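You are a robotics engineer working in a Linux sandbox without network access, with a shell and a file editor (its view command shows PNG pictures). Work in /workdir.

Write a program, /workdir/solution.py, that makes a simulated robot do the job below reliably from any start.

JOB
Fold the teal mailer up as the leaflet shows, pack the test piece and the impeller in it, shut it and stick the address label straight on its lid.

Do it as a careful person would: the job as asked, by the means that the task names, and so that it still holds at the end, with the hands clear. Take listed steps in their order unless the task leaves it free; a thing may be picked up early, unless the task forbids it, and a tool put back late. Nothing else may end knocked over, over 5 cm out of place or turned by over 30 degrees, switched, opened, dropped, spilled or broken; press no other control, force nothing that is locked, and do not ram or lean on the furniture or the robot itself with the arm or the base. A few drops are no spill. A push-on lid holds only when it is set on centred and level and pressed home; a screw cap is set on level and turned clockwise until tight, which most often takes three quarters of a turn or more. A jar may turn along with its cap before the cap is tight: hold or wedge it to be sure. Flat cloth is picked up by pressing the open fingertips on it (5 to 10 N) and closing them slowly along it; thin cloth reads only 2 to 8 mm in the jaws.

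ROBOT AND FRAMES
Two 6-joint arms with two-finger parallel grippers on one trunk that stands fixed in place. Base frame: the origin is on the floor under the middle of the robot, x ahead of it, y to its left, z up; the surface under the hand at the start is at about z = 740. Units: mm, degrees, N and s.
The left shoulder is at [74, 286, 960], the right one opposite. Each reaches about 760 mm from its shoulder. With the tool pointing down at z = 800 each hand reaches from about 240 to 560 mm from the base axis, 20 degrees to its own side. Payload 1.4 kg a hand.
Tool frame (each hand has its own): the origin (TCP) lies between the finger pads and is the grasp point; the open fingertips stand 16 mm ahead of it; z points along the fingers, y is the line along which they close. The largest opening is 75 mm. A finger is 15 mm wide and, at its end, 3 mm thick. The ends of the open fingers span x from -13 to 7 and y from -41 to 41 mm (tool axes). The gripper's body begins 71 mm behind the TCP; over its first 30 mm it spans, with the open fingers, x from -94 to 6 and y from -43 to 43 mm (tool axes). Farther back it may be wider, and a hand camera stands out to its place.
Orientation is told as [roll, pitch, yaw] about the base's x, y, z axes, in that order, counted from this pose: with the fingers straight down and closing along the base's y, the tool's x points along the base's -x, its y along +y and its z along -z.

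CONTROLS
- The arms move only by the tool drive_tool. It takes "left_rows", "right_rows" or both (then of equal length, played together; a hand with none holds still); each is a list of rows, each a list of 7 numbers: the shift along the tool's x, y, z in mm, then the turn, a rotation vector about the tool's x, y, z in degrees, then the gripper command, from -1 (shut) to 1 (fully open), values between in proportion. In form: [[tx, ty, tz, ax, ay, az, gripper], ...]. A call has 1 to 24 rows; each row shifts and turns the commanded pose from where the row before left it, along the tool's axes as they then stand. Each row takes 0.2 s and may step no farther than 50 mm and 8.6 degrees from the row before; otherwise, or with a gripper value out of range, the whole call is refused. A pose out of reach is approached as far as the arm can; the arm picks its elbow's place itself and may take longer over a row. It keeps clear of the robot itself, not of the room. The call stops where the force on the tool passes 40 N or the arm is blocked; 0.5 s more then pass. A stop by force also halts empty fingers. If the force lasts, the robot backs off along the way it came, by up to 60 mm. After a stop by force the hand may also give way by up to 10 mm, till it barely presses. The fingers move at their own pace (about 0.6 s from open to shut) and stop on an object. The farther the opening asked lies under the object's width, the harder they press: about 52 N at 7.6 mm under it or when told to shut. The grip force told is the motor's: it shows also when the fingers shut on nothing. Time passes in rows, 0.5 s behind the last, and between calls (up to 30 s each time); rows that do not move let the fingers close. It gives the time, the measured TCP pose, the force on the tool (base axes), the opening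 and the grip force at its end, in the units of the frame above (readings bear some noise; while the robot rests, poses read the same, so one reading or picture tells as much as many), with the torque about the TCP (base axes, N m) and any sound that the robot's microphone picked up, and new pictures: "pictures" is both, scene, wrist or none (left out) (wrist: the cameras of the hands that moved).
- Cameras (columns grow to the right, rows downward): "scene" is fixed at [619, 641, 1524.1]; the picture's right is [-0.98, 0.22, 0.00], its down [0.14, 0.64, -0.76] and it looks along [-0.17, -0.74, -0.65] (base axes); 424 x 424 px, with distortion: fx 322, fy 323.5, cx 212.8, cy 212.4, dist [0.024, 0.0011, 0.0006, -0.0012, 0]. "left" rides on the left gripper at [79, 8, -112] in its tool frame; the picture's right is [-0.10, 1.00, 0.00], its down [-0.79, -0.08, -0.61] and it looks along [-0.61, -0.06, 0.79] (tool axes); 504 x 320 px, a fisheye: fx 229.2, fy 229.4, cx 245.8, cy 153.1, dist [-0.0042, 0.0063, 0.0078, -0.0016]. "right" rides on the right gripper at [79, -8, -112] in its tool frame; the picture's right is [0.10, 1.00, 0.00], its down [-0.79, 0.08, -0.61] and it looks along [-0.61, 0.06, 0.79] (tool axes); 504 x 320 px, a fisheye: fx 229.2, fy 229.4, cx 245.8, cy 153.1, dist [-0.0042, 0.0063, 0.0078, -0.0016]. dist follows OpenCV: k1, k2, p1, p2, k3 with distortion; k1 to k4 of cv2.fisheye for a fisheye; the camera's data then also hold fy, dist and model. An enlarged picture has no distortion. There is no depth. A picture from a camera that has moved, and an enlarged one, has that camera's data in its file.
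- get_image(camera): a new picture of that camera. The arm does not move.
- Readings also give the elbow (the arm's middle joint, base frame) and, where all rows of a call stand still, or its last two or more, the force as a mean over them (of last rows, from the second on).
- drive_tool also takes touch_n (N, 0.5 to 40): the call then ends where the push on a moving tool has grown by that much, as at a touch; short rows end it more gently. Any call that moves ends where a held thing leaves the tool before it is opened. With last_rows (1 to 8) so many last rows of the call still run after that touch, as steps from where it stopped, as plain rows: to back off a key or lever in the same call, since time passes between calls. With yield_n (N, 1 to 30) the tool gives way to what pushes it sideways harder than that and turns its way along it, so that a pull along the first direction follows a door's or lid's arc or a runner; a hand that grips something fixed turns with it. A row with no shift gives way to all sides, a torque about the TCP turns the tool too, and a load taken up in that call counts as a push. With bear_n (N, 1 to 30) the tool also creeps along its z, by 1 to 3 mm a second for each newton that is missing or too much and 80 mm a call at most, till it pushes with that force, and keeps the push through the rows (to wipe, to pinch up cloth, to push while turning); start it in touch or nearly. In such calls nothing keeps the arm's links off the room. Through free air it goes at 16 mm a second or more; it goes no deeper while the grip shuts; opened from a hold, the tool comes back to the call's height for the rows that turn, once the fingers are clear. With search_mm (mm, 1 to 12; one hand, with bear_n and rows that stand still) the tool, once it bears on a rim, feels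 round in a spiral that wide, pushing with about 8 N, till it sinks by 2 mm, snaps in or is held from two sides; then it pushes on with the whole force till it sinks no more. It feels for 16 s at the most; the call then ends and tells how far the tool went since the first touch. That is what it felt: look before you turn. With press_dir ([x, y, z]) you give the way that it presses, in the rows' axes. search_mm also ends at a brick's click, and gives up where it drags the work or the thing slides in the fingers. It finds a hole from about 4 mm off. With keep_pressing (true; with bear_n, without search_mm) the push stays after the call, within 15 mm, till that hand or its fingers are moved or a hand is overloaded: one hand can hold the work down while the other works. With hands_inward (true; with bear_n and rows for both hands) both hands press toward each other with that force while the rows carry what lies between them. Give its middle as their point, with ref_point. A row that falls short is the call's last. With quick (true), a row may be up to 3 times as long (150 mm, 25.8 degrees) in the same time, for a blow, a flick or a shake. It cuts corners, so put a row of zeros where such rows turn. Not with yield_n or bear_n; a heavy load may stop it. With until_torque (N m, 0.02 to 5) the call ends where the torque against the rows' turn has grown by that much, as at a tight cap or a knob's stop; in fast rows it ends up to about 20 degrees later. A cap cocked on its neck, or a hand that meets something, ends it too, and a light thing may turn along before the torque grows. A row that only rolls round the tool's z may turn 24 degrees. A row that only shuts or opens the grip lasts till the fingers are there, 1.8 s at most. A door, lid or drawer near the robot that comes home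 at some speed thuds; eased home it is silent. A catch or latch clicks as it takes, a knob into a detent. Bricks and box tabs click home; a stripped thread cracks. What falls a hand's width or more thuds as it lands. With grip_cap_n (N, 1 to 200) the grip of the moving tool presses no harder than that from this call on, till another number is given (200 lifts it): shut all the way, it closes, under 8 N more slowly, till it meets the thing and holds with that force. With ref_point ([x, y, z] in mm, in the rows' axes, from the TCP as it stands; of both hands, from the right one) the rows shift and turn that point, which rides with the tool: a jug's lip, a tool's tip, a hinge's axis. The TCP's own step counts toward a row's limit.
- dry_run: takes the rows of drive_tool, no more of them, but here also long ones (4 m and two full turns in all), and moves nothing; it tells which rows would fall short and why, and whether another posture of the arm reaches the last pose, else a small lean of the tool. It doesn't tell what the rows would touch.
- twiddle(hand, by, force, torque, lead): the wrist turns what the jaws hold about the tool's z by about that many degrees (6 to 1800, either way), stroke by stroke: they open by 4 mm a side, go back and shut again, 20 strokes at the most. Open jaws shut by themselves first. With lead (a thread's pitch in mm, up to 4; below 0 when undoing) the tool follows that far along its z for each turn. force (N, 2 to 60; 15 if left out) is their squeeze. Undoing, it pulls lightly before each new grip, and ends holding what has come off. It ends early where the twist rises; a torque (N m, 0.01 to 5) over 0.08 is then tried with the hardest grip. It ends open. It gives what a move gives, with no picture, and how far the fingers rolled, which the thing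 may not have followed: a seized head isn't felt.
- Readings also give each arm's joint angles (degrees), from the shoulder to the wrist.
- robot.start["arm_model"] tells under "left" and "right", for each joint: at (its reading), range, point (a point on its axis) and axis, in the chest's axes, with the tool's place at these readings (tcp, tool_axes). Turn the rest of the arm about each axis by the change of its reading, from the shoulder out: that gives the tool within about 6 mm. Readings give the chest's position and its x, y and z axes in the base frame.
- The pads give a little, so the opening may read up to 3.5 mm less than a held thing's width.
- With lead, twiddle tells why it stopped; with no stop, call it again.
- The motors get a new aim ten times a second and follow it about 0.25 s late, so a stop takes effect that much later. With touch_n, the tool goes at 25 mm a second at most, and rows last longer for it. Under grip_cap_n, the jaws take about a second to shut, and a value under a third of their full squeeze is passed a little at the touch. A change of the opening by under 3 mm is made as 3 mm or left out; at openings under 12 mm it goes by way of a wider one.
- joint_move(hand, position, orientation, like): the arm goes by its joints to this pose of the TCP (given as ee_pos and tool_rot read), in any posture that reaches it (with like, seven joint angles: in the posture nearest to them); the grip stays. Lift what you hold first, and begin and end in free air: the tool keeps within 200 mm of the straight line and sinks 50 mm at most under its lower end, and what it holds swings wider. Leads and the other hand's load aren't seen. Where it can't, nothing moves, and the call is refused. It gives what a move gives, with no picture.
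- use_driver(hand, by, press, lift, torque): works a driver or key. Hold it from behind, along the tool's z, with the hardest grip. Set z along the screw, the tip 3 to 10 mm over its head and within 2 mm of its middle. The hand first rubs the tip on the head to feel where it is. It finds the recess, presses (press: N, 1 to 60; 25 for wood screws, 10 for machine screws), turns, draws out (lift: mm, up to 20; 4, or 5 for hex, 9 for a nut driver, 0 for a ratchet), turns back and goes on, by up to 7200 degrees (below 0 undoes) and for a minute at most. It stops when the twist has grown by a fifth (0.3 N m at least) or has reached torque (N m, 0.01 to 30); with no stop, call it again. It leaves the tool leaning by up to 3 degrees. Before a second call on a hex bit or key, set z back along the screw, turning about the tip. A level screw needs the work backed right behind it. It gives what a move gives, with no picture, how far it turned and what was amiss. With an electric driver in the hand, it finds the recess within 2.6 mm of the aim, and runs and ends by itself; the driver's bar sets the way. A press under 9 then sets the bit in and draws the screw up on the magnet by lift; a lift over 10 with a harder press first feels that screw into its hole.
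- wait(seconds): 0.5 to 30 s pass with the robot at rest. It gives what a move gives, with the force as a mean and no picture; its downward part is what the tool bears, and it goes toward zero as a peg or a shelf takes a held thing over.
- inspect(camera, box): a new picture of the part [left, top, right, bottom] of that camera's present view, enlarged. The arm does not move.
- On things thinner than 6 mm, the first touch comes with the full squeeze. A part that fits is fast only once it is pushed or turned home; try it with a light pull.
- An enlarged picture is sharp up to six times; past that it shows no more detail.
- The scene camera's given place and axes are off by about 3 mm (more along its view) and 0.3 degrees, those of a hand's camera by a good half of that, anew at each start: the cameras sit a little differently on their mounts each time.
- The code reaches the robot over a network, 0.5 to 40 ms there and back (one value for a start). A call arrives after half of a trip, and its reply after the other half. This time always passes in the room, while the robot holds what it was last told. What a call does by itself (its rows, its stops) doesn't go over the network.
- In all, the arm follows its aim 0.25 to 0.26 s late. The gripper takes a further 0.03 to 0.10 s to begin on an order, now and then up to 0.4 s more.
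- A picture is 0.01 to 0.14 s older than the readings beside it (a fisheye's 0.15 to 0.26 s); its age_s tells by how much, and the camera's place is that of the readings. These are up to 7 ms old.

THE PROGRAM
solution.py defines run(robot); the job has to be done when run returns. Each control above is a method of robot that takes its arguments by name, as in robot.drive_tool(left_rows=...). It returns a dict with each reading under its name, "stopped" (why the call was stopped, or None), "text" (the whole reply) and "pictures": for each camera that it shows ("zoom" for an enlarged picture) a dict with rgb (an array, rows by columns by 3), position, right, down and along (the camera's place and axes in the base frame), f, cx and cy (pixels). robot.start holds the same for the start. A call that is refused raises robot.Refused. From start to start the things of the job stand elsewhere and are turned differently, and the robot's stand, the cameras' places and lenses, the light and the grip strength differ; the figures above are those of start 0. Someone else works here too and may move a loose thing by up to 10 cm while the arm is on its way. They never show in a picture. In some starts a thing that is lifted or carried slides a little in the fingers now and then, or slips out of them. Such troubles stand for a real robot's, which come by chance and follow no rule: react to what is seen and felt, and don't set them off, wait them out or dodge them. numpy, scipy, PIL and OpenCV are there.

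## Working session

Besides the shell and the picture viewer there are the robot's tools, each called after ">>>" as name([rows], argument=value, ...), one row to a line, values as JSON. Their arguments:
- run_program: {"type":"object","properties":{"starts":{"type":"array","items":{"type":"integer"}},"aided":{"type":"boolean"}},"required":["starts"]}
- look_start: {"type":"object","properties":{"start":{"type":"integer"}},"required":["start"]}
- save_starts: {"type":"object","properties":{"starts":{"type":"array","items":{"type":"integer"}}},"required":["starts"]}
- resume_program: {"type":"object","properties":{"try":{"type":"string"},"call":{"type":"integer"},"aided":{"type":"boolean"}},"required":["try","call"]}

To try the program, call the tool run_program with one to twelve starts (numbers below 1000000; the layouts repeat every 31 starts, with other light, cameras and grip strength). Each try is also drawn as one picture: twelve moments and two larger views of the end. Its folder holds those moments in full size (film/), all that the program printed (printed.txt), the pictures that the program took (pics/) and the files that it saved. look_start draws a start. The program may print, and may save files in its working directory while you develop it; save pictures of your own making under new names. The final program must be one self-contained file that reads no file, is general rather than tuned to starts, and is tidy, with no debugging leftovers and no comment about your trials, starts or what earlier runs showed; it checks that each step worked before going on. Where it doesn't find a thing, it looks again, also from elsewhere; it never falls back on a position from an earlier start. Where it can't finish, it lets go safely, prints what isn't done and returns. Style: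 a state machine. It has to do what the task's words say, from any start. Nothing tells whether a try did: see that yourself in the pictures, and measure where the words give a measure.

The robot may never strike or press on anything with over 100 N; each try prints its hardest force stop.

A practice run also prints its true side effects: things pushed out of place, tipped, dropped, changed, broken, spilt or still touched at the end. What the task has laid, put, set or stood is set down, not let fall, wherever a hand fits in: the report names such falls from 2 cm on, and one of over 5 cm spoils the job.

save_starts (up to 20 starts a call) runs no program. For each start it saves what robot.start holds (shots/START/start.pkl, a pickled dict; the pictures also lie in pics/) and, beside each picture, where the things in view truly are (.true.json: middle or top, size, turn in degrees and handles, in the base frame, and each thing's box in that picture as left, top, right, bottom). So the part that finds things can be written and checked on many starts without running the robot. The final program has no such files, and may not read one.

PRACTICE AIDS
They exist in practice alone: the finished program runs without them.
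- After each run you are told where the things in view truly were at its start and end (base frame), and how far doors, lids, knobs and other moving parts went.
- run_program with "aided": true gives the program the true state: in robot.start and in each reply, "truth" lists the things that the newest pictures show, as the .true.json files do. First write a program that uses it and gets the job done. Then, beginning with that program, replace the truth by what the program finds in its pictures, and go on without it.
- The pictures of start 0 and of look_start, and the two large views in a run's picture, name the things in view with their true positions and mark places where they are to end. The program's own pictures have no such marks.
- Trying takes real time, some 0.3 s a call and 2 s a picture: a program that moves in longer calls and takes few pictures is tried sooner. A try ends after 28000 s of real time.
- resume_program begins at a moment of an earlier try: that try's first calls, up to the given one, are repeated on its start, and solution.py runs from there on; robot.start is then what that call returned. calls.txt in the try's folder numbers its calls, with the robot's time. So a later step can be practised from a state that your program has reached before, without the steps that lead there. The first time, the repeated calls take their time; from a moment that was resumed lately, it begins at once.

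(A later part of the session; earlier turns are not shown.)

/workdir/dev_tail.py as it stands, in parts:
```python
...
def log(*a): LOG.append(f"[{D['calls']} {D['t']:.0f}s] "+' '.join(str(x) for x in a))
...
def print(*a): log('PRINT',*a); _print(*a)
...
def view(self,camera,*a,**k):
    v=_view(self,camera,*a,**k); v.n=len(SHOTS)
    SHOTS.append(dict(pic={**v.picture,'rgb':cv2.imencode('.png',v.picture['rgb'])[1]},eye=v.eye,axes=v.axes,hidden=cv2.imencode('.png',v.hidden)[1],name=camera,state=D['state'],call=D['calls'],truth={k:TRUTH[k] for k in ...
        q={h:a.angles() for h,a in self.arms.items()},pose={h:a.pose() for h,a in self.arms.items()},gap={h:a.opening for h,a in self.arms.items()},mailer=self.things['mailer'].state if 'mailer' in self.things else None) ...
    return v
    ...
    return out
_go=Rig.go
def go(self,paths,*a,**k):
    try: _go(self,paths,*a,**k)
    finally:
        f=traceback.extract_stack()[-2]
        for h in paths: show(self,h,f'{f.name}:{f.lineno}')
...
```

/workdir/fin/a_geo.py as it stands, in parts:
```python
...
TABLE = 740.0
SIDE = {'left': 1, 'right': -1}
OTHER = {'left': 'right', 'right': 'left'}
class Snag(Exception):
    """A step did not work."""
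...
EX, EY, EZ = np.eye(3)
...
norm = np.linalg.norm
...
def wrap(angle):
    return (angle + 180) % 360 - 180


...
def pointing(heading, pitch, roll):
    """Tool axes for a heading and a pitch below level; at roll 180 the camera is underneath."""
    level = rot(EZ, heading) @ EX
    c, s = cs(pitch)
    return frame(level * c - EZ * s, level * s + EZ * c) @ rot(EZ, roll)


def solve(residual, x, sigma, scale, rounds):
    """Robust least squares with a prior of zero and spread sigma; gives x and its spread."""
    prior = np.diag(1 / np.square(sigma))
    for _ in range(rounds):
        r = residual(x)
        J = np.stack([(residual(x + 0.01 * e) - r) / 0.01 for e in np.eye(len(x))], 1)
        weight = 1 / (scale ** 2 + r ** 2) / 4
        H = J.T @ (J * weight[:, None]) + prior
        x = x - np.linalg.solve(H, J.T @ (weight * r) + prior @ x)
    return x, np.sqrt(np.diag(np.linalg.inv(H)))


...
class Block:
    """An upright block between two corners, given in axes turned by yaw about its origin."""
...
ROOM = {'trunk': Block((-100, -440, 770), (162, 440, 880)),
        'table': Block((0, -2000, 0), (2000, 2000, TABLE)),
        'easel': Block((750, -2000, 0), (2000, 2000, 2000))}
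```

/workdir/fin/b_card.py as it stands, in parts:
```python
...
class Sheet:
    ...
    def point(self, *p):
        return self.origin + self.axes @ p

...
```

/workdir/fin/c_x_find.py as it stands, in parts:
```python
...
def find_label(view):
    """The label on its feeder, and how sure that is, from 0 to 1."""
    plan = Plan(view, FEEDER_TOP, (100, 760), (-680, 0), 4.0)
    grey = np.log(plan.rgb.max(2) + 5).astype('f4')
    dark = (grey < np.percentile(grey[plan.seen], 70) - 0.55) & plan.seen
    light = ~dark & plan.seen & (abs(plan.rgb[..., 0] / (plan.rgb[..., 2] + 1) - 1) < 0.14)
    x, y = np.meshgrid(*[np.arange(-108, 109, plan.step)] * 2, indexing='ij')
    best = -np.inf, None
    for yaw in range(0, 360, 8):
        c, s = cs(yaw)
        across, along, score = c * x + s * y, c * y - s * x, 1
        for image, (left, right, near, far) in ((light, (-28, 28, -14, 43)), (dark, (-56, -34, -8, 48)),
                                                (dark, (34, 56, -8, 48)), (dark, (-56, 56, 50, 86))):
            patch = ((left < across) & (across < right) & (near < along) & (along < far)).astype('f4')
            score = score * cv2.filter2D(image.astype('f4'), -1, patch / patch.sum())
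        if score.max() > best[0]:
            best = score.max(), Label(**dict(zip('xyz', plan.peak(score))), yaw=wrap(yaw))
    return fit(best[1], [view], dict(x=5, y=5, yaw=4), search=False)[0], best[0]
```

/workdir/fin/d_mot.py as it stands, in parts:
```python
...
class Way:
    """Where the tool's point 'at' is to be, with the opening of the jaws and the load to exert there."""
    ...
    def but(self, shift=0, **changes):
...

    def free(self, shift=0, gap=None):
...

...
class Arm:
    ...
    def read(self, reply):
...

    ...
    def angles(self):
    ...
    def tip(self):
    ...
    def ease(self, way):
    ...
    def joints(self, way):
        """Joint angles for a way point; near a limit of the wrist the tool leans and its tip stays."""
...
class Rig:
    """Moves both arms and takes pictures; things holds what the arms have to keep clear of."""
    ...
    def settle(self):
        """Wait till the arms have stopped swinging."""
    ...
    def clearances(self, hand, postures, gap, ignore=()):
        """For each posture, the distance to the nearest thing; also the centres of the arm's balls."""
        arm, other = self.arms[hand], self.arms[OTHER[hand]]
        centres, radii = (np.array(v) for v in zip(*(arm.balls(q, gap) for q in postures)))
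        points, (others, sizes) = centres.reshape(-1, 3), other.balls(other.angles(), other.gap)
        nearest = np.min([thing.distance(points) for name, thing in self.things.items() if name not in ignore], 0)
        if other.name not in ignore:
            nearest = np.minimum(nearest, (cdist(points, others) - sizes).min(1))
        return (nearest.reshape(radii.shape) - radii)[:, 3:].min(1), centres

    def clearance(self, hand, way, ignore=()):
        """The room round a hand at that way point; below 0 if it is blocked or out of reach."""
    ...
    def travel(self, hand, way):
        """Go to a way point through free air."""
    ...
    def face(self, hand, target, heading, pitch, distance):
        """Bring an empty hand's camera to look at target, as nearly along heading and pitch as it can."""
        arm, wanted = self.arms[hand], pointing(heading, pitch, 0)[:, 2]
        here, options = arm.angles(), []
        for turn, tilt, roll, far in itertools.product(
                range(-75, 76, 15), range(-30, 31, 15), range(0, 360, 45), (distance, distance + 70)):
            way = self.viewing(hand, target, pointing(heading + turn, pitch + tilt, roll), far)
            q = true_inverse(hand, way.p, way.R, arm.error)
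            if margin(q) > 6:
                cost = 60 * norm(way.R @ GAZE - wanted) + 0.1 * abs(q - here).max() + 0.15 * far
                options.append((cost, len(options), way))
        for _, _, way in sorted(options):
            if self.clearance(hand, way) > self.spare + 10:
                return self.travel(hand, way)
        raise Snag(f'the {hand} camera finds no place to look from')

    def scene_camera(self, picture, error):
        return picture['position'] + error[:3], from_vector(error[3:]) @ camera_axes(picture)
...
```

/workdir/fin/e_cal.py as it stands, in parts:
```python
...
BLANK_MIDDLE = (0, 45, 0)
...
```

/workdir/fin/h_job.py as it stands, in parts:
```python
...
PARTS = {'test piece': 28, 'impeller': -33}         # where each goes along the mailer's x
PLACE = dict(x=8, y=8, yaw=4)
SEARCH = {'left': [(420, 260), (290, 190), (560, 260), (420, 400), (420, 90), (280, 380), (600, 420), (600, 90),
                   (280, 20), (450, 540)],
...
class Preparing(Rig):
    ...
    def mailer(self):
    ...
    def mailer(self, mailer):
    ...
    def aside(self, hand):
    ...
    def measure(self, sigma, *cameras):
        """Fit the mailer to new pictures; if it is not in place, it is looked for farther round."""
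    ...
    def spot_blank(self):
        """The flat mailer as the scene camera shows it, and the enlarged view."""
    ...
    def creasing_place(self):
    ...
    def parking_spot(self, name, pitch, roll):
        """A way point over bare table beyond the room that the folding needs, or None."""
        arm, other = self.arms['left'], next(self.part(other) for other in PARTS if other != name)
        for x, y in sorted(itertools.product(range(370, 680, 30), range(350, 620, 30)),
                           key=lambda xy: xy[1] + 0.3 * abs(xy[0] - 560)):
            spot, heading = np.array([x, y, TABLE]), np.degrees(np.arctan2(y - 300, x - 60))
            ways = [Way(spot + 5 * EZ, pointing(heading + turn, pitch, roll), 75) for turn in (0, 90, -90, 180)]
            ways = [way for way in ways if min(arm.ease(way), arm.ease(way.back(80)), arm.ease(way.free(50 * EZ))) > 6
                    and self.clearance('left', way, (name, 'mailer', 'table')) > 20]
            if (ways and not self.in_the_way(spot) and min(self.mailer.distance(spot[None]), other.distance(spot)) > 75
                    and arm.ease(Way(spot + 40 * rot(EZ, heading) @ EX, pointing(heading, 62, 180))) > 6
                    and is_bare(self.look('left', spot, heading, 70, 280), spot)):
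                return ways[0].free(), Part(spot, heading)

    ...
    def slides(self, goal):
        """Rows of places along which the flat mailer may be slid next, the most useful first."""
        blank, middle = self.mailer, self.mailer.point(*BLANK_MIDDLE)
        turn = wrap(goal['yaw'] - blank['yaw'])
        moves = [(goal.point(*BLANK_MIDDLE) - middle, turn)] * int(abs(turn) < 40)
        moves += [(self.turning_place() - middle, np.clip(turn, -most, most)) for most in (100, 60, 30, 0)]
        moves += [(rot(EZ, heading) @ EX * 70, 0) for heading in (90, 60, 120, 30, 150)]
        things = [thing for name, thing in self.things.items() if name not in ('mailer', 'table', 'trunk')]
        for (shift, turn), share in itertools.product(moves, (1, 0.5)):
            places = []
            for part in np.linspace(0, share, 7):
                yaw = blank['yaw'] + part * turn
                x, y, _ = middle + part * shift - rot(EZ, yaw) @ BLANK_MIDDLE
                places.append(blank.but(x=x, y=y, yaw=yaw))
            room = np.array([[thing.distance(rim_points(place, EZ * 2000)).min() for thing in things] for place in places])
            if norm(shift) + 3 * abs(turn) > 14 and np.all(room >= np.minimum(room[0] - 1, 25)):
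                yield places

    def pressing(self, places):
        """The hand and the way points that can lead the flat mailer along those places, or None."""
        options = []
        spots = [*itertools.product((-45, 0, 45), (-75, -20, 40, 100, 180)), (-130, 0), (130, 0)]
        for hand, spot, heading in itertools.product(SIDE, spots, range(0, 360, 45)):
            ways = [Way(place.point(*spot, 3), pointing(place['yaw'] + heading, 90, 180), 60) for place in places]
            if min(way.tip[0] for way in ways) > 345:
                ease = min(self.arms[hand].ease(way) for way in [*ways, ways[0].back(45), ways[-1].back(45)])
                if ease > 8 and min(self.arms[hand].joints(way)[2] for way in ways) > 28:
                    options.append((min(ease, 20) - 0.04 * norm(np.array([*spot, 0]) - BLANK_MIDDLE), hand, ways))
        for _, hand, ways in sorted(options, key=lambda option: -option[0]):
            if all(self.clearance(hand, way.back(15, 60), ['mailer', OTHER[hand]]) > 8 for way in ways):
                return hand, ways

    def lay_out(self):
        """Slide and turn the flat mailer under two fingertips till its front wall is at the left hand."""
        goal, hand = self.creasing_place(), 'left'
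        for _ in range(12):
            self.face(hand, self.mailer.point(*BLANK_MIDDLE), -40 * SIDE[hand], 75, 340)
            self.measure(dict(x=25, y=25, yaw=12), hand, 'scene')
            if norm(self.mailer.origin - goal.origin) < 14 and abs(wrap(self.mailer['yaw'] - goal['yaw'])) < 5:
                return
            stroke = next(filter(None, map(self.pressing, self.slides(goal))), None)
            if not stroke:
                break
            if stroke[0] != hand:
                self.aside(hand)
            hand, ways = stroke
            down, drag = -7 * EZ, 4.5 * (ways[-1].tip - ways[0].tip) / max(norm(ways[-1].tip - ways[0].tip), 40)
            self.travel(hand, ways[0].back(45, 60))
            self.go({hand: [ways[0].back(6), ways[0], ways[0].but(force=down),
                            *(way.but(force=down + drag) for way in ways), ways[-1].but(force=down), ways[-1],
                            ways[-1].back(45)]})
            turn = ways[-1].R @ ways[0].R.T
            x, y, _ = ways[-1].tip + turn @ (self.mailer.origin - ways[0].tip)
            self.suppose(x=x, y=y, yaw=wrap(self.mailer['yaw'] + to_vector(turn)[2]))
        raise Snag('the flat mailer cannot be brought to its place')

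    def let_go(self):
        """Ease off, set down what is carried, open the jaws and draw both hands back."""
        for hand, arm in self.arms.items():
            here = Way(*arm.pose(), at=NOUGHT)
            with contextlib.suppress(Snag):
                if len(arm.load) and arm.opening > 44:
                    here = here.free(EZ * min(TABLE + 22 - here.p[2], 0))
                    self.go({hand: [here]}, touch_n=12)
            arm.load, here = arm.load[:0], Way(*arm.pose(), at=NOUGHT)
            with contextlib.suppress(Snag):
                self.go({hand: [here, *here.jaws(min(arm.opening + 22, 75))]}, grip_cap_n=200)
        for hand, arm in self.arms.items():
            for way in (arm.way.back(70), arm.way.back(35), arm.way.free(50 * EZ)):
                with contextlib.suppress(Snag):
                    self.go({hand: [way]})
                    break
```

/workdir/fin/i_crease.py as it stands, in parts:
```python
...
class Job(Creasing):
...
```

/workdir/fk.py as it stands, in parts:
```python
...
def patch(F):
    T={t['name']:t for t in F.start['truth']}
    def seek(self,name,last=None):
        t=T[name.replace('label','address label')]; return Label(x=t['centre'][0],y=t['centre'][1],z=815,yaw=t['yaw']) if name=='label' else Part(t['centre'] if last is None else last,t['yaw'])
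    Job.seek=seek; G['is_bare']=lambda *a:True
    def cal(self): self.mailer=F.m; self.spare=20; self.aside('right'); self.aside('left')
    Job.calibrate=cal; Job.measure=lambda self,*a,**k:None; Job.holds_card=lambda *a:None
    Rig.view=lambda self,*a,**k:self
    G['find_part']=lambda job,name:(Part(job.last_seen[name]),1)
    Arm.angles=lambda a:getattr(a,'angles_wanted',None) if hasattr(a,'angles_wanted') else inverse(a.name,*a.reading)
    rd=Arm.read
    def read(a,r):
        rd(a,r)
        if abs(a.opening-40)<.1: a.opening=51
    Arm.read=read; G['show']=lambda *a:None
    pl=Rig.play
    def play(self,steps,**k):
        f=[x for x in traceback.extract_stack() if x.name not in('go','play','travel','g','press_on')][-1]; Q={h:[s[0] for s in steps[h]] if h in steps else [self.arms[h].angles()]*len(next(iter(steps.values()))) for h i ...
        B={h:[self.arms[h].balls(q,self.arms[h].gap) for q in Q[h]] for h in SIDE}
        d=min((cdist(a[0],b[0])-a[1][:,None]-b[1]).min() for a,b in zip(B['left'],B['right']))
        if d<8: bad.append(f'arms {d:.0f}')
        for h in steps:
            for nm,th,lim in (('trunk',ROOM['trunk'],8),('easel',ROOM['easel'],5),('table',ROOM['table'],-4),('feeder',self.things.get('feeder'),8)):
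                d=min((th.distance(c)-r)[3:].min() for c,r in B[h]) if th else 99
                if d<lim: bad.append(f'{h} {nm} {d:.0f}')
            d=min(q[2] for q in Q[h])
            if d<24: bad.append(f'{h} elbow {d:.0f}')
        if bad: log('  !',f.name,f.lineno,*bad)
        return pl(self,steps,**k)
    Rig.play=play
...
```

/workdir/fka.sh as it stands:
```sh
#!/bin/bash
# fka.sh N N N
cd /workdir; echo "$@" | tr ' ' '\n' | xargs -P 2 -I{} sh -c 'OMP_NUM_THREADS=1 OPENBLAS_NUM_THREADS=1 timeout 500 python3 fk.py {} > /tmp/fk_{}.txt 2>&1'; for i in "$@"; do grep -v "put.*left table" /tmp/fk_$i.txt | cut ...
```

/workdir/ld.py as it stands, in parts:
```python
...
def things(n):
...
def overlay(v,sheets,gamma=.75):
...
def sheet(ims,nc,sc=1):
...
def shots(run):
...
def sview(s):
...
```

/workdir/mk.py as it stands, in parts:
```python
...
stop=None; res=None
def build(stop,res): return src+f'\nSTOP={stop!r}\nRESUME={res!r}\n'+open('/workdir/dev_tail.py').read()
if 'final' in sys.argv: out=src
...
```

```bash
cd /workdir; for s in 0 11; do echo "#### $s"; grep -v "let_go" runs/062_start$s/log.txt | cut -c1-170 | sed -n '1,48p'; done
```

```text
#### 0
[0 0s] == calibrate
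[90 129s]    end cpu 44 box 487,-158,99 tilt 0 err 1.6,-4.1,-0.0 
[90 129s] == find_things
[96 168s]    seek label [ 478. -484.  815.] err [ 1. -7.] yaw -125 -125.0
[103 179s]    seek test piece [435. 110. 740.] err [ 1. -1.] yaw -18 162.0
[109 187s]    seek impeller [427.5 207.5 740. ] err [-0.5 -1.5] yaw 0 -119.0
[109 187s]    end cpu 7 box 487,-158,99 tilt 0 err 1.6,-4.1,-0.0 
[109 187s] == parktestpiece
[116 202s]     pick:1123 l tip [277.4  14.   52.5] err [ 0.3  3.5 -2.5] push [ 0.1 -0.4  0.6] gap 51.0
[119 209s]     put:1133 l tip [ 527.9 -143.7    8.1] err [2.  1.5 3.1] push [-0.2 -0.7 -3.2] gap 51.0
[120 211s]     put:1137 l tip [ 528.  -108.2   77.5] err [ 2.3 -0.5  1.8] push [-0.3 -0.7 -1.4] gap 75.0
[120 211s]    end cpu 2 box 487,-158,99 tilt 0 err 1.6,-4.1,-0.0 
[120 211s] == parkimpeller
[128 224s]     pick:1123 l tip [378.5   9.9  50.4] err [ 3.9  7.3 -4.6] push [-0.3 -0.5  1.2] gap 50.9
[130 228s]     put:1133 l tip [604.  -32.8   6.8] err [0.1 3.2 1.8] push [ 0.2 -1.1 -3.9] gap 50.9
[131 230s]     put:1137 l tip [598.   -0.5  77.9] err [ 1.7 -1.2  2.2] push [ 0.1 -0.8 -1.7] gap 74.9
[131 230s]    end cpu 2 box 487,-158,99 tilt 0 err 1.6,-4.1,-0.0 
[131 230s] == lay_out
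[135 237s]    fit [40, 41] seen 0.98 box 487,-158,99 tilt 0 err 1.4,-4.1,-0.0 
[139 253s]     lay_out:1220 r tip [178.3  45.1  45. ] err [ 2.6  3.6 -3. ] push [-0.4 -0.4  0.3] gap 59.8
[143 257s]    fit [42, 43] seen 0.97 box 527,-48,106 tilt 0 err 1.5,-4.7,0.3 
[146 269s]     lay_out:1220 r tip [93.3 92.4 45.9] err [ 7.5  4.5 -2.1] push [-1.1 -0.4  0.9] gap 59.8
[150 273s]    fit [44, 45] seen 0.98 box 524,-28,107 tilt 0 err 1.5,-4.3,0.1 
[153 285s]     lay_out:1220 r tip [72.3 94.1 45.2] err [ 5.5  4.3 -2.8] push [-0.8 -0.7  0.5] gap 60.5
[157 288s]    fit [46, 47] seen 0.97 box 524,-27,107 tilt 0 err 1.9,-4.4,0.2 
[160 301s]     lay_out:1220 r tip [72.2 94.7 44.4] err [ 6.   4.3 -3.6] push [-0.9 -0.2  1.7] gap 59.5
[165 305s]    fit [48, 49] seen 0.98 box 526,-26,108 tilt 0 err 1.3,-3.9,-0.4 
[168 318s]     lay_out:1220 r tip [72.6 96.8 44.6] err [ 7.   5.1 -3.4] push [-1.  -0.3  1.7] gap 60.2
[172 321s]    fit [50, 51] seen 0.98 box 526,-24,108 tilt 0 err 1.9,-4.0,0.1 
[175 334s]     lay_out:1220 r tip [70.5 96.9 44.2] err [ 5.6  4.6 -3.8] push [-0.9 -0.1  1.6] gap 60.1
[179 337s]    fit [52, 53] seen 0.98 box 526,-21,109 tilt 0 err 1.9,-4.2,-0.1 
[182 350s]     lay_out:1220 r tip [70.2 96.8 43.4] err [ 6.6  4.5 -4.6] push [-1.  -0.2  2.1] gap 59.8
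[186 353s]    fit [54, 55] seen 0.98 box 528,-21,109 tilt 0 err 1.2,-4.4,0.3 
[189 366s]     lay_out:1220 r tip [72.3 98.3 45.9] err [ 7.4  5.3 -2.1] push [-1.1 -0.4  1. ] gap 60.4
[193 369s]    fit [56, 57] seen 0.99 box 528,-18,110 tilt 0 err 1.8,-4.8,-0.0 
[196 381s]     lay_out:1220 r tip [70.5 96.9 45. ] err [ 6.9  3.2 -3. ] push [-1.  -0.1  2.1] gap 60.1
[200 384s]    fit [58, 59] seen 0.98 box 529,-18,111 tilt 0 err 1.4,-4.4,-0.5 
[203 397s]     lay_out:1220 r tip [70.2 98.3 43.1] err [ 6.   4.5 -4.9] push [-0.9 -0.3  1.9] gap 59.8
[207 400s]    fit [60, 61] seen 0.99 box 529,-17,111 tilt 0 err 2.0,-4.8,-0.1 
[210 412s]     lay_out:1220 r tip [70.4 98.1 43.2] err [ 5.8  3.9 -4.8] push [-0.8 -0.1  2. ] gap 59.8
[214 416s]    fit [62, 63] seen 0.98 box 529,-16,111 tilt 0 err 2.0,-4.8,0.2 
[217 428s]     lay_out:1220 r tip [70.8 99.9 43.2] err [ 6.7  5.7 -4.8] push [-1.   0.1  3.2] gap 60.4
[217 428s]    end cpu 37 box 530,-17,111 tilt 0 err -65.0,122.0,69.0 
[217 428s] PRINT lay_out: the flat mailer cannot be brought to its place
[221 433s] == lay_out
[225 438s]    fit [64, 65] seen 0.13 box 530,-17,111 tilt 0 err -66.4,38.7,109.8 
[225 438s]    fit [64, 65] seen 0.13 box 530,-17,111 tilt 0 err -68.9,33.2,108.9 
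[225 438s]    fit [64, 65] seen 0.12 box 530,-17,111 tilt 0 err -67.4,35.9,109.9 
#### 11
[0 0s] == calibrate
[86 120s]    end cpu 43 box 487,111,-74 tilt 0 err 1.2,0.7,-0.4 
[86 120s] == find_things
[98 170s]    seek label [ 437.1 -255.8  815. ] err [ 0.1 -0.8] yaw -126 -125.0
[105 183s]    seek test piece [302.5 182.5 740. ] err [0.5 1.5] yaw -12 76.0
[114 195s]    seek impeller [447.5 427.5 740. ] err [-2.5  2.5] yaw 0 102.0
[114 195s]    end cpu 11 box 487,111,-74 tilt 0 err 1.2,0.7,-0.4 
[114 195s] == parktestpiece
[121 208s]     pick:1123 l tip [-116.  -162.3   54.1] err [ 2.3 -2.6 -0.9] push [-1.1  0.6  2.8] gap 51.0
[123 213s]     put:1133 l tip [-264.   165.     5.1] err [-1.4 -3.9  0.1] push [ 0.1 -0.1 -1.4] gap 51.0
[124 215s]     put:1137 l tip [-266.8  131.1   73.6] err [-1.8 -0.3 -2.1] push [ 0.1 -0.4  0.8] gap 75.0
[124 215s]    end cpu 2 box 487,111,-74 tilt 0 err 1.2,0.7,-0.4 
[124 215s] == parkimpeller
[131 228s]     pick:1123 l tip [-315.8   40.7   50.4] err [-0.7 -5.3 -4.6] push [0.1 0.5 0.4] gap 50.8
[133 231s]     put:1133 l tip [-387.3  168.1    3.8] err [-1.1 -4.3 -1.2] push [ 0.2 -0.1 -1.2] gap 50.8
[134 233s]     put:1137 l tip [-379.6  135.4   75. ] err [ 0.3  0.1 -0.7] push [-0.  -0.5  0.7] gap 74.8
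[134 233s]    end cpu 2 box 487,111,-74 tilt 0 err 1.2,0.7,-0.4 
[134 233s] == lay_out
[138 239s]    fit [43, 44] seen 0.98 box 487,111,-74 tilt 0 err 1.2,0.8,-0.3 
[141 254s]     lay_out:1220 l tip [-66.7 -14.6  46.9] err [-2.7 -1.7 -1.1] push [ 0.3 -0.2  1.6] gap 60.2
[145 258s]    fit [45, 46] seen 0.10 box 445,176,-85 tilt 0 err 61.4,51.8,-110.5 
[145 258s]    fit [45, 46] seen 0.09 box 445,176,-85 tilt 0 err 69.1,62.3,-113.9 
[145 258s]    fit [45, 46] seen 0.09 box 445,176,-85 tilt 0 err 65.6,55.0,-111.9 
[145 258s]    end cpu 5 box 445,176,-85 tilt 0 err 15.6,-26.0,-89.3 
[145 258s] PRINT lay_out: the mailer is not as it should be
[149 265s] == lay_out
[153 268s]    fit [47, 48] seen 0.11 box 445,176,-85 tilt 0 err 69.5,56.6,-112.3 
[153 268s]    fit [47, 48] seen 0.08 box 445,176,-85 tilt 0 err 68.8,62.8,-113.8 
[153 268s]    fit [47, 48] seen 0.09 box 445,176,-85 tilt 0 err 67.0,56.0,-112.0 
[153 268s]    end cpu 2 box 445,176,-85 tilt 0 err 15.6,-26.0,-89.3 
[153 268s] PRINT lay_out: the mailer is not as it should be
[157 276s] == lay_out
[161 278s]    fit [49, 50] seen 0.09 box 445,176,-85 tilt 0 err 60.3,50.7,-110.2 
[161 278s]    fit [49, 50] seen 0.08 box 445,176,-85 tilt 0 err 68.6,61.2,-113.4 
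[161 278s]    fit [49, 50] seen 0.08 box 445,176,-85 tilt 0 err 63.4,58.8,-112.7 
[161 278s]    end cpu 2 box 445,176,-85 tilt 0 err 15.6,-26.0,-89.3 
[161 278s] PRINT lay_out: the mailer is not as it should be
[165 286s] == lay_out
[169 289s]    fit [51, 52] seen 0.10 box 445,176,-85 tilt 0 err 64.7,55.9,-111.6 
[169 289s]    fit [51, 52] seen 0.09 box 445,176,-85 tilt 0 err 68.4,62.7,-113.9 
[169 289s]    fit [51, 52] seen 0.10 box 445,176,-85 tilt 0 err 69.5,57.6,-112.4 
[169 289s]    end cpu 2 box 445,176,-85 tilt 0 err 15.6,-26.0,-89.3 
[169 289s] PRINT lay_out: the mailer is not as it should be
```

```bash
cd /workdir; for s in 4; do echo "#### $s"; cut -c1-170 runs/062_start$s/log.txt | sed -n '1,34p'; done; head -5 runs/062_start6/log.txt | cut -c1-200; sed -n '1,400p' runs/062_start6/calls.txt | grep -n -i "stop\|body" | head -3 | cut -c1-300; grep -n "body" runs/062_start4/calls.txt | head -2 | cut -c1-300; head -3 runs/062_start4/calls.txt | cut -c1-200
```

```text
#### 4
[0 0s] == calibrate
[65 89s]    end cpu 11 box 378,-60,-115 tilt 0 err -2.6,-8.6,-0.2 
[65 89s] PRINT calibrate: row 16 (row 16: the arm would meet the robot's body; short by 1.0 mm and 3.0 degrees)
[66 91s]     let_go:1238 l tip [-401.  -252.9  251.9] err [ 0.1 -0.8  1.9] push [-0.2  0.3 -1.5] gap 22.0
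[67 92s]     let_go:1238 r tip [212.2 -73.4 218.7] err [-0.4 -1.7  1.4] push [-1.2  1.6 -2.2] gap 22.0
[68 94s]     let_go:1242 l tip [-396.2 -262.2  316.6] err [-0.8  1.2 -2.2] push [-0.   0.   0.5] gap 22.0
[69 95s]     let_go:1242 r tip [259.2 -94.6 268.5] err [ 1.7 -0.2  2.4] push [-4.3  2.8 -6.8] gap 22.0
[69 95s] == calibrate
[157 220s]    end cpu 40 box 378,-60,-115 tilt 0 err -2.3,-0.4,-0.3 
[157 220s] == find_things
[196 310s]    end cpu 18 box 378,-60,-115 tilt 0 err -2.3,-0.4,-0.3 
[196 310s] PRINT find_things: the label is not to be found
[197 312s]     let_go:1238 l tip [-396.6 -258.8  250.5] err [-1.2 -0.6  0.1] push [0.3 0.1 0.6] gap 22.0
[198 313s]     let_go:1238 r tip [299.9   8.7 188.5] err [ 0.1 -3.7  1.1] push [ 0.2  0.4 -1.2] gap 22.0
[199 315s]     let_go:1242 l tip [-385.9 -271.9  319. ] err [-0.9 -2.1  0.5] push [0.3 0.3 0.5] gap 22.0
[200 316s]     let_go:1242 r tip [300.1  20.4 257.5] err [ 0.3 -1.4  0.8] push [-0.   0.1 -1.9] gap 22.0
[200 316s] == find_things
[215 338s]    seek label [ 229.6 -335.8  815. ] err [-2.4 -0.8] yaw -112 -112.0
[222 351s]    seek test piece [207.5  80.  740. ] err [-3.5  0. ] yaw 30 -151.0
[228 359s]    seek impeller [395. 360. 740.] err [-2.  4.] yaw 0 45.0
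[228 359s]    end cpu 11 box 378,-60,-115 tilt 0 err -2.3,-0.4,-0.3 
[228 359s] == parktestpiece
[235 371s]     pick:1123 l tip [ -54.1 -209.2   57.7] err [1.1 2.8 2.7] push [ 0.8 -0.2 -1.9] gap 39.8
[235 371s]    end cpu 2 box 378,-60,-115 tilt 0 err -2.3,-0.4,-0.3 
[235 371s] PRINT park: the test piece is not in the jaws
[236 372s]     let_go:1238 l tip [ -60.3 -202.5   73. ] err [0.8 1.8 1.7] push [ 0.2  0.3 -0.7] gap 61.8
[237 374s]     let_go:1238 r tip [333.6  88.3 248.8] err [ 1.  -1.9  1.3] push [ 0.   0.5 -0.8] gap 22.0
[238 375s]     let_go:1242 l tip [ -89.  -184.1  134. ] err [-0.6  1.   1.3] push [ 0.6  0.2 -0.8] gap 61.8
[239 376s]     let_go:1242 r tip [338.9  77.6 315.9] err [ 0.3 -1.9 -0.6] push [ 0.1  0.7 -0.6] gap 22.0
[239 376s] == parktestpiece
[245 384s]    seek test piece [242.5 170.  740. ] err [-3.5  1. ] yaw 30 -151.0
[253 398s]     pick:1123 l tip [-151.8 -212.6   50.7] err [-0.2  6.1 -4.3] push [ 0.  -1.  -0.5] gap 51.5
[255 404s]     put:1133 l tip [-500.5 -111.6    5.1] err [ 0.8 -1.5  0.1] push [-0.2  0.2 -2.1] gap 51.5
[256 406s]     put:1137 l tip [-471.3  -84.1   71.3] err [ 2.6  0.3 -4.4] push [-0.8 -0.  -0.6] gap 75.0
[0 0s] == calibrate
[25 35s]    end cpu 5 box 414,79,-43 tilt 0 err -2.6,0.4,0.4 
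[25 35s] PRINT calibrate: row 24 (row 24: the arm would meet the robot's body; short by 4.0 mm and 6.0 degrees)
[26 37s]     let_go:1238 l tip [-270.8   12.7  187. ] err [ 0.5  0.3 -0.4] push [-0.3 -0.1  0.3] gap 21.8
[27 38s]     let_go:1238 r tip [ 258.3 -413.8  250.4] err [0.8 0.8 1.4] push [-0.2 -0.2 -0.2] gap 21.8
1 0.1 s get_image
2 1.8 s inspect
3 4.3 s drive_tool
```

```bash
cd /workdir; cat > /tmp/l.py <<'E'
exec(open('/workdir/ld.py').read())
S=[s for s in shots('062_start4') if s['state']=='find_things' and s['name']=='right']
ims=[]
for s in S:
    v=sview(s); l,sure=find_label(v); print(s['call'],l.origin,round(l['yaw']),round(sure,2),v.eye); ims.append(overlay(v,[l]))
sheet(ims[:12],4,.6)
E
python3 /tmp/l.py
```

```text
160 [621.2 -11.3 815. ] -104 0.03 [ 331.1 -380.5 1090.4]
163 [ 245.9 -343.3  815. ] -112 0.11 [ 211.7 -377.9 1089.6]
166 [ 230.5 -335.8  815. ] -112 0.55 [ 454.1 -405.5 1089. ]
169 [ 229.7 -336.7  815. ] -112 0.46 [ 191.9 -347.1 1053.7]
172 [ 229.9 -335.9  815. ] -112 0.49 [ 194.6 -323.2 1052.6]
175 [620.1 -16.2 815. ] -64 0.0 [ 353.8 -239.2 1090.2]
178 [ 278.6 -354.   815. ] -152 0.06 [ 316.7 -496.9 1085.9]
181 [ 230.2 -335.8  815. ] -114 0.71 [ 212.4 -241.8 1091.1]
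184 [ 229.8 -336.6  815. ] -112 0.47 [ 194.  -345.3 1054.9]
187 [ 229.7 -335.8  815. ] -112 0.49 [ 196.3 -321.6 1052.9]
190 [ 230.2 -338.4  815. ] -112 1.0 [ 508.1 -202.4 1087.3]
193 [ 229.9 -336.5  815. ] -112 0.41 [ 194.3 -348.6 1053.3]
196 [ 229.9 -336.1  815. ] -112 0.48 [ 196.7 -322.5 1053.3]
203 [620.7 -11.2 815. ] -104 0.03 [ 336.2 -381.5 1085. ]
206 [ 244.7 -342.6  815. ] -116 0.18 [ 211.1 -380.6 1088.9]
209 [ 229.9 -336.1  815. ] -112 0.55 [ 451.4 -406.4 1088. ]
212 [ 230.1 -336.7  815. ] -112 0.44 [ 193.9 -347.  1054.8]
215 [ 229.6 -335.8  815. ] -112 0.5 [ 194.7 -323.2 1052. ]
```

View /workdir/pics/m.png

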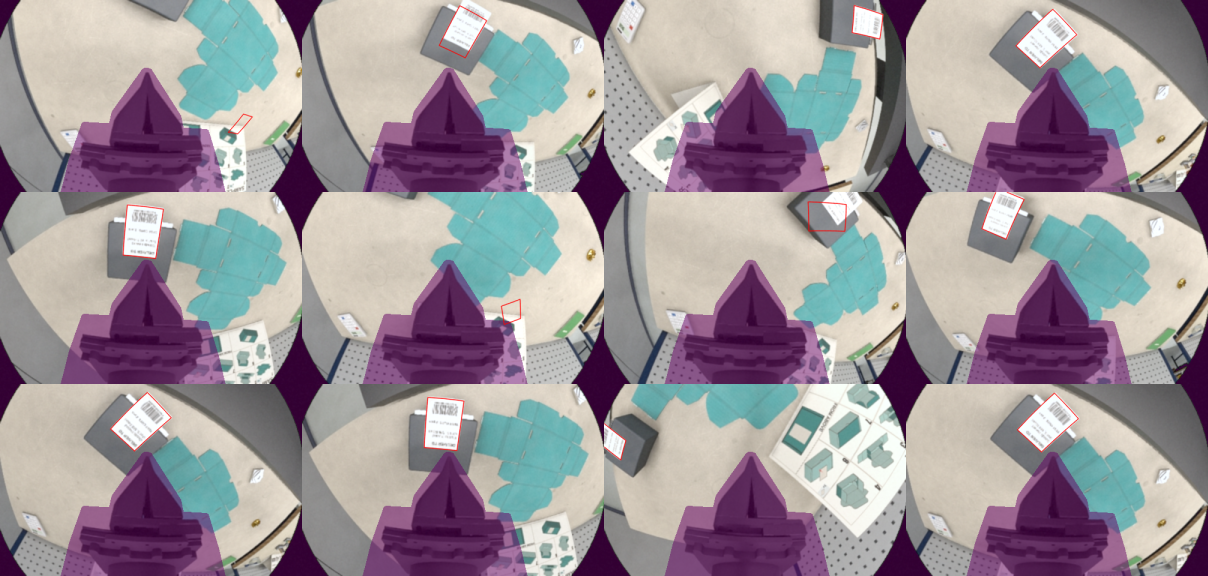

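```bash
cd /workdir; cat > sub.py <<'E'
def sub(f,a,b,n=1):
    f=f if '/' in f or f.endswith('.py') else __import__('glob').glob(f'/workdir/fin/{f}*')[0]
    s=open(f).read(); assert s.count(a)>=1,(f,a); open(f,'w').write(s.replace(a,b) if n==0 else s.replace(a,b,n))
def cut(f,a,b,new):
    """replace from a up to (not including) b"""
    f=f if '/' in f or f.endswith('.py') else __import__('glob').glob(f'/workdir/fin/{f}*')[0]
    s=open(f).read(); i=s.index(a); j=s.index(b,i+1) if b else len(s); open(f,'w').write(s[:i]+new+s[j:])
E
python3 - <<'E'
from sub import *
sub('c_x',"""    dark = (grey < np.percentile(grey[plan.seen], 70) - 0.55) & plan.seen
    light = ~dark & plan.seen & (abs(plan.rgb[..., 0] / (plan.rgb[..., 2] + 1) - 1) < 0.14)
""","""    dark = np.clip((np.percentile(grey[plan.seen], 70) - grey - 0.2) / 0.2, 0, 1) * plan.seen
    light = (1 - dark) * plan.seen * (abs(plan.rgb[..., 0] / (plan.rgb[..., 2] + 1) - 1) < 0.14)
""")
E
cat > /tmp/l.py <<'E'
exec(open('/workdir/ld.py').read())
for run in ('062_start4','062_start0','062_start6','062_start11','062_start19','060_start3','060_start9'):
    out=[]; T=things(int(run.split('start')[1]))['address label']
    for s in [s for s in shots(run) if s['state']=='find_things' and s['name']=='right'][:9]:
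        v=sview(s); l,sure=find_label(v); out.append(f"{sure:.2f}/{norm(l.origin-T['centre']):.0f}")
    print(run,*out)
E
python3 /tmp/l.py
```

```text
062_start4 0.08/557 1.00/3 0.64/2 0.79/3 0.73/3 0.00/555 0.56/8 1.00/2 0.83/3
062_start0 1.00/6 0.99/7
062_start6 1.00/7 0.67/6
062_start11 0.33/17 0.48/308 0.71/1 0.74/1
062_start19 1.00/3 0.87/6
060_start3
060_start9
```

```bash
cd /workdir; python3 - <<'E'
from sub import *
sub('a_geo',"""        'table': Block""","""        'left shoulder': Block((0, 240, 880), (130, 360, 1010)),
        'right shoulder': Block((0, -360, 880), (130, -240, 1010)),
        'table': Block""")
sub('d_mot',"radii)[:, 3:].min(1)","radii)[:, 8:].min(1)")
sub('a_geo',"""def solve(""","""def bearing(hand, point):
    \"\"\"The heading from that hand's shoulder to a point.\"\"\"
    return np.degrees(np.arctan2(point[1] - 300 * SIDE[hand], point[0] - 60))


def solve(""")
sub('h_job',"""            spot, heading = np.array([x, y, TABLE]), np.degrees(np.arctan2(y - 300, x - 60))""","""            spot, heading = np.array([x, y, TABLE]), bearing('left', (x, y))""")
sub('h_job',"""                self.travel(hand, way)
                self.settle()
                pictures[hand].append((self.arms[hand].angles(), self.view(hand)))
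""","""                with contextlib.suppress(Snag):
                    self.travel(hand, way)
                    self.settle()
                    pictures[hand].append((self.arms[hand].angles(), self.view(hand)))
""")
cut('h_job',"    def pressing(self","    def let_go",'''    def pressing(self, places):
        """Way points for the fingertips of both hands that lead the flat mailer along those places, or None."""
        options = {hand: [] for hand in SIDE}
        for (hand, arm), spot in itertools.product(self.arms.items(), PRESS_SPOTS):
            ways = [Way(tip, pointing(bearing(hand, tip), 62, 180), 0) for place in places for tip in [place.point(*spot, 3)]]
            if all(way.tip[0] > 345 and min(arm.ease(way), arm.ease(way.free(45 * EZ))) > 8 and arm.joints(way)[2] > 32
                   and self.clearance(hand, way, ('mailer', 'table', OTHER[hand])) > 15 for way in ways[::2]):
                options[hand].append(ways)

        def span(pair):
            return min(left.tip[1] - right.tip[1] for left, right in zip(*pair))

        pair = max(itertools.product(*options.values()), key=lambda pair: -abs(span(pair) - 250), default=None)
        return dict(zip(SIDE, pair)) if pair and span(pair) > 140 else None

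    def lay_out(self):
        """Slide and turn the flat mailer under the fingertips till its front wall is at the left hand."""
        goal = self.creasing_place()
        self.aside('left')
        self.mailer = self.spot_blank()[0]
        for _ in range(9):
            self.face('left', self.mailer.point(*BLANK_MIDDLE), -40, 75, 340)
            self.measure(dict(x=20, y=20, yaw=10), 'left', 'scene')
            if norm(self.mailer.origin - goal.origin) < 14 and abs(wrap(self.mailer['yaw'] - goal['yaw'])) < 5:
                return
            places, stroke = next((found for places in self.slides(goal) for found in [(places, self.pressing(places))]
                                   if found[1]), (None, None))
            if not stroke:
                break
            paths = {}
            for hand, ways in stroke.items():
                self.travel(hand, ways[0].free(45 * EZ, 0))
                moves = np.gradient([way.tip for way in ways], axis=0)
                pulls = 3.5 * moves / np.maximum(norm(moves, axis=1, keepdims=True), 4) - 5 * EZ
                paths[hand] = [ways[0].free(6 * EZ), ways[0], ways[0].but(force=-5 * EZ),
                               *(way.but(force=pull) for way, pull in zip(ways, pulls)),
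                               ways[-1].but(force=-5 * EZ), ways[-1], ways[-1].free(45 * EZ)]
            self.go(paths)
            self.mailer = places[-1]
        raise Snag('the flat mailer cannot be brought to its place')

''')
sub('h_job',"""SEARCH = {""","""PRESS_SPOTS = [*itertools.product((-60, 0, 60), (-85, -20, 40, 100, 180, 245)), *itertools.product((-190, -130, 130, 190), [0])]
SEARCH = {""")
sub('h_job',"for most in (100, 60, 30, 0)]","for most in (80, 50, 25, 0)]")
sub('h_job',"if name not in ('mailer', 'table', 'trunk')]","if name in ('easel', 'feeder', *PARTS)]")
sub('fk.py',"Job.holds_card=lambda *a:None","Job.holds_card=lambda *a:None; Job.spot_blank=lambda s:(s.mailer,None)")
sub('dev_tail.py',"""_go=Rig.go""","""_play=Rig.play
def play(self,steps,**k):
    try: _play(self,steps,**k)
    except Snag: log('   stopped at',{h:a.angles() for h,a in self.arms.items()}); raise
Rig.play=play
_go=Rig.go""")
E
python3 mk.py; ./fka.sh 0 4 6 11 3 17 19 9| paste -sd' ' | sed 's/--- /\n/g'
```

```text
1499 lines

0 robot 169 cpu 15 calls 59 
4 robot 149 cpu 13 calls 55 
6 robot 163 cpu 18 calls 60 
11 robot 153 cpu 15 calls 55 
3 robot 166 cpu 17 calls 60 
17 robot 146 cpu 11 calls 54 
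19 robot 150 cpu 12 calls 55 
9 robot 160 cpu 11 calls 58
```

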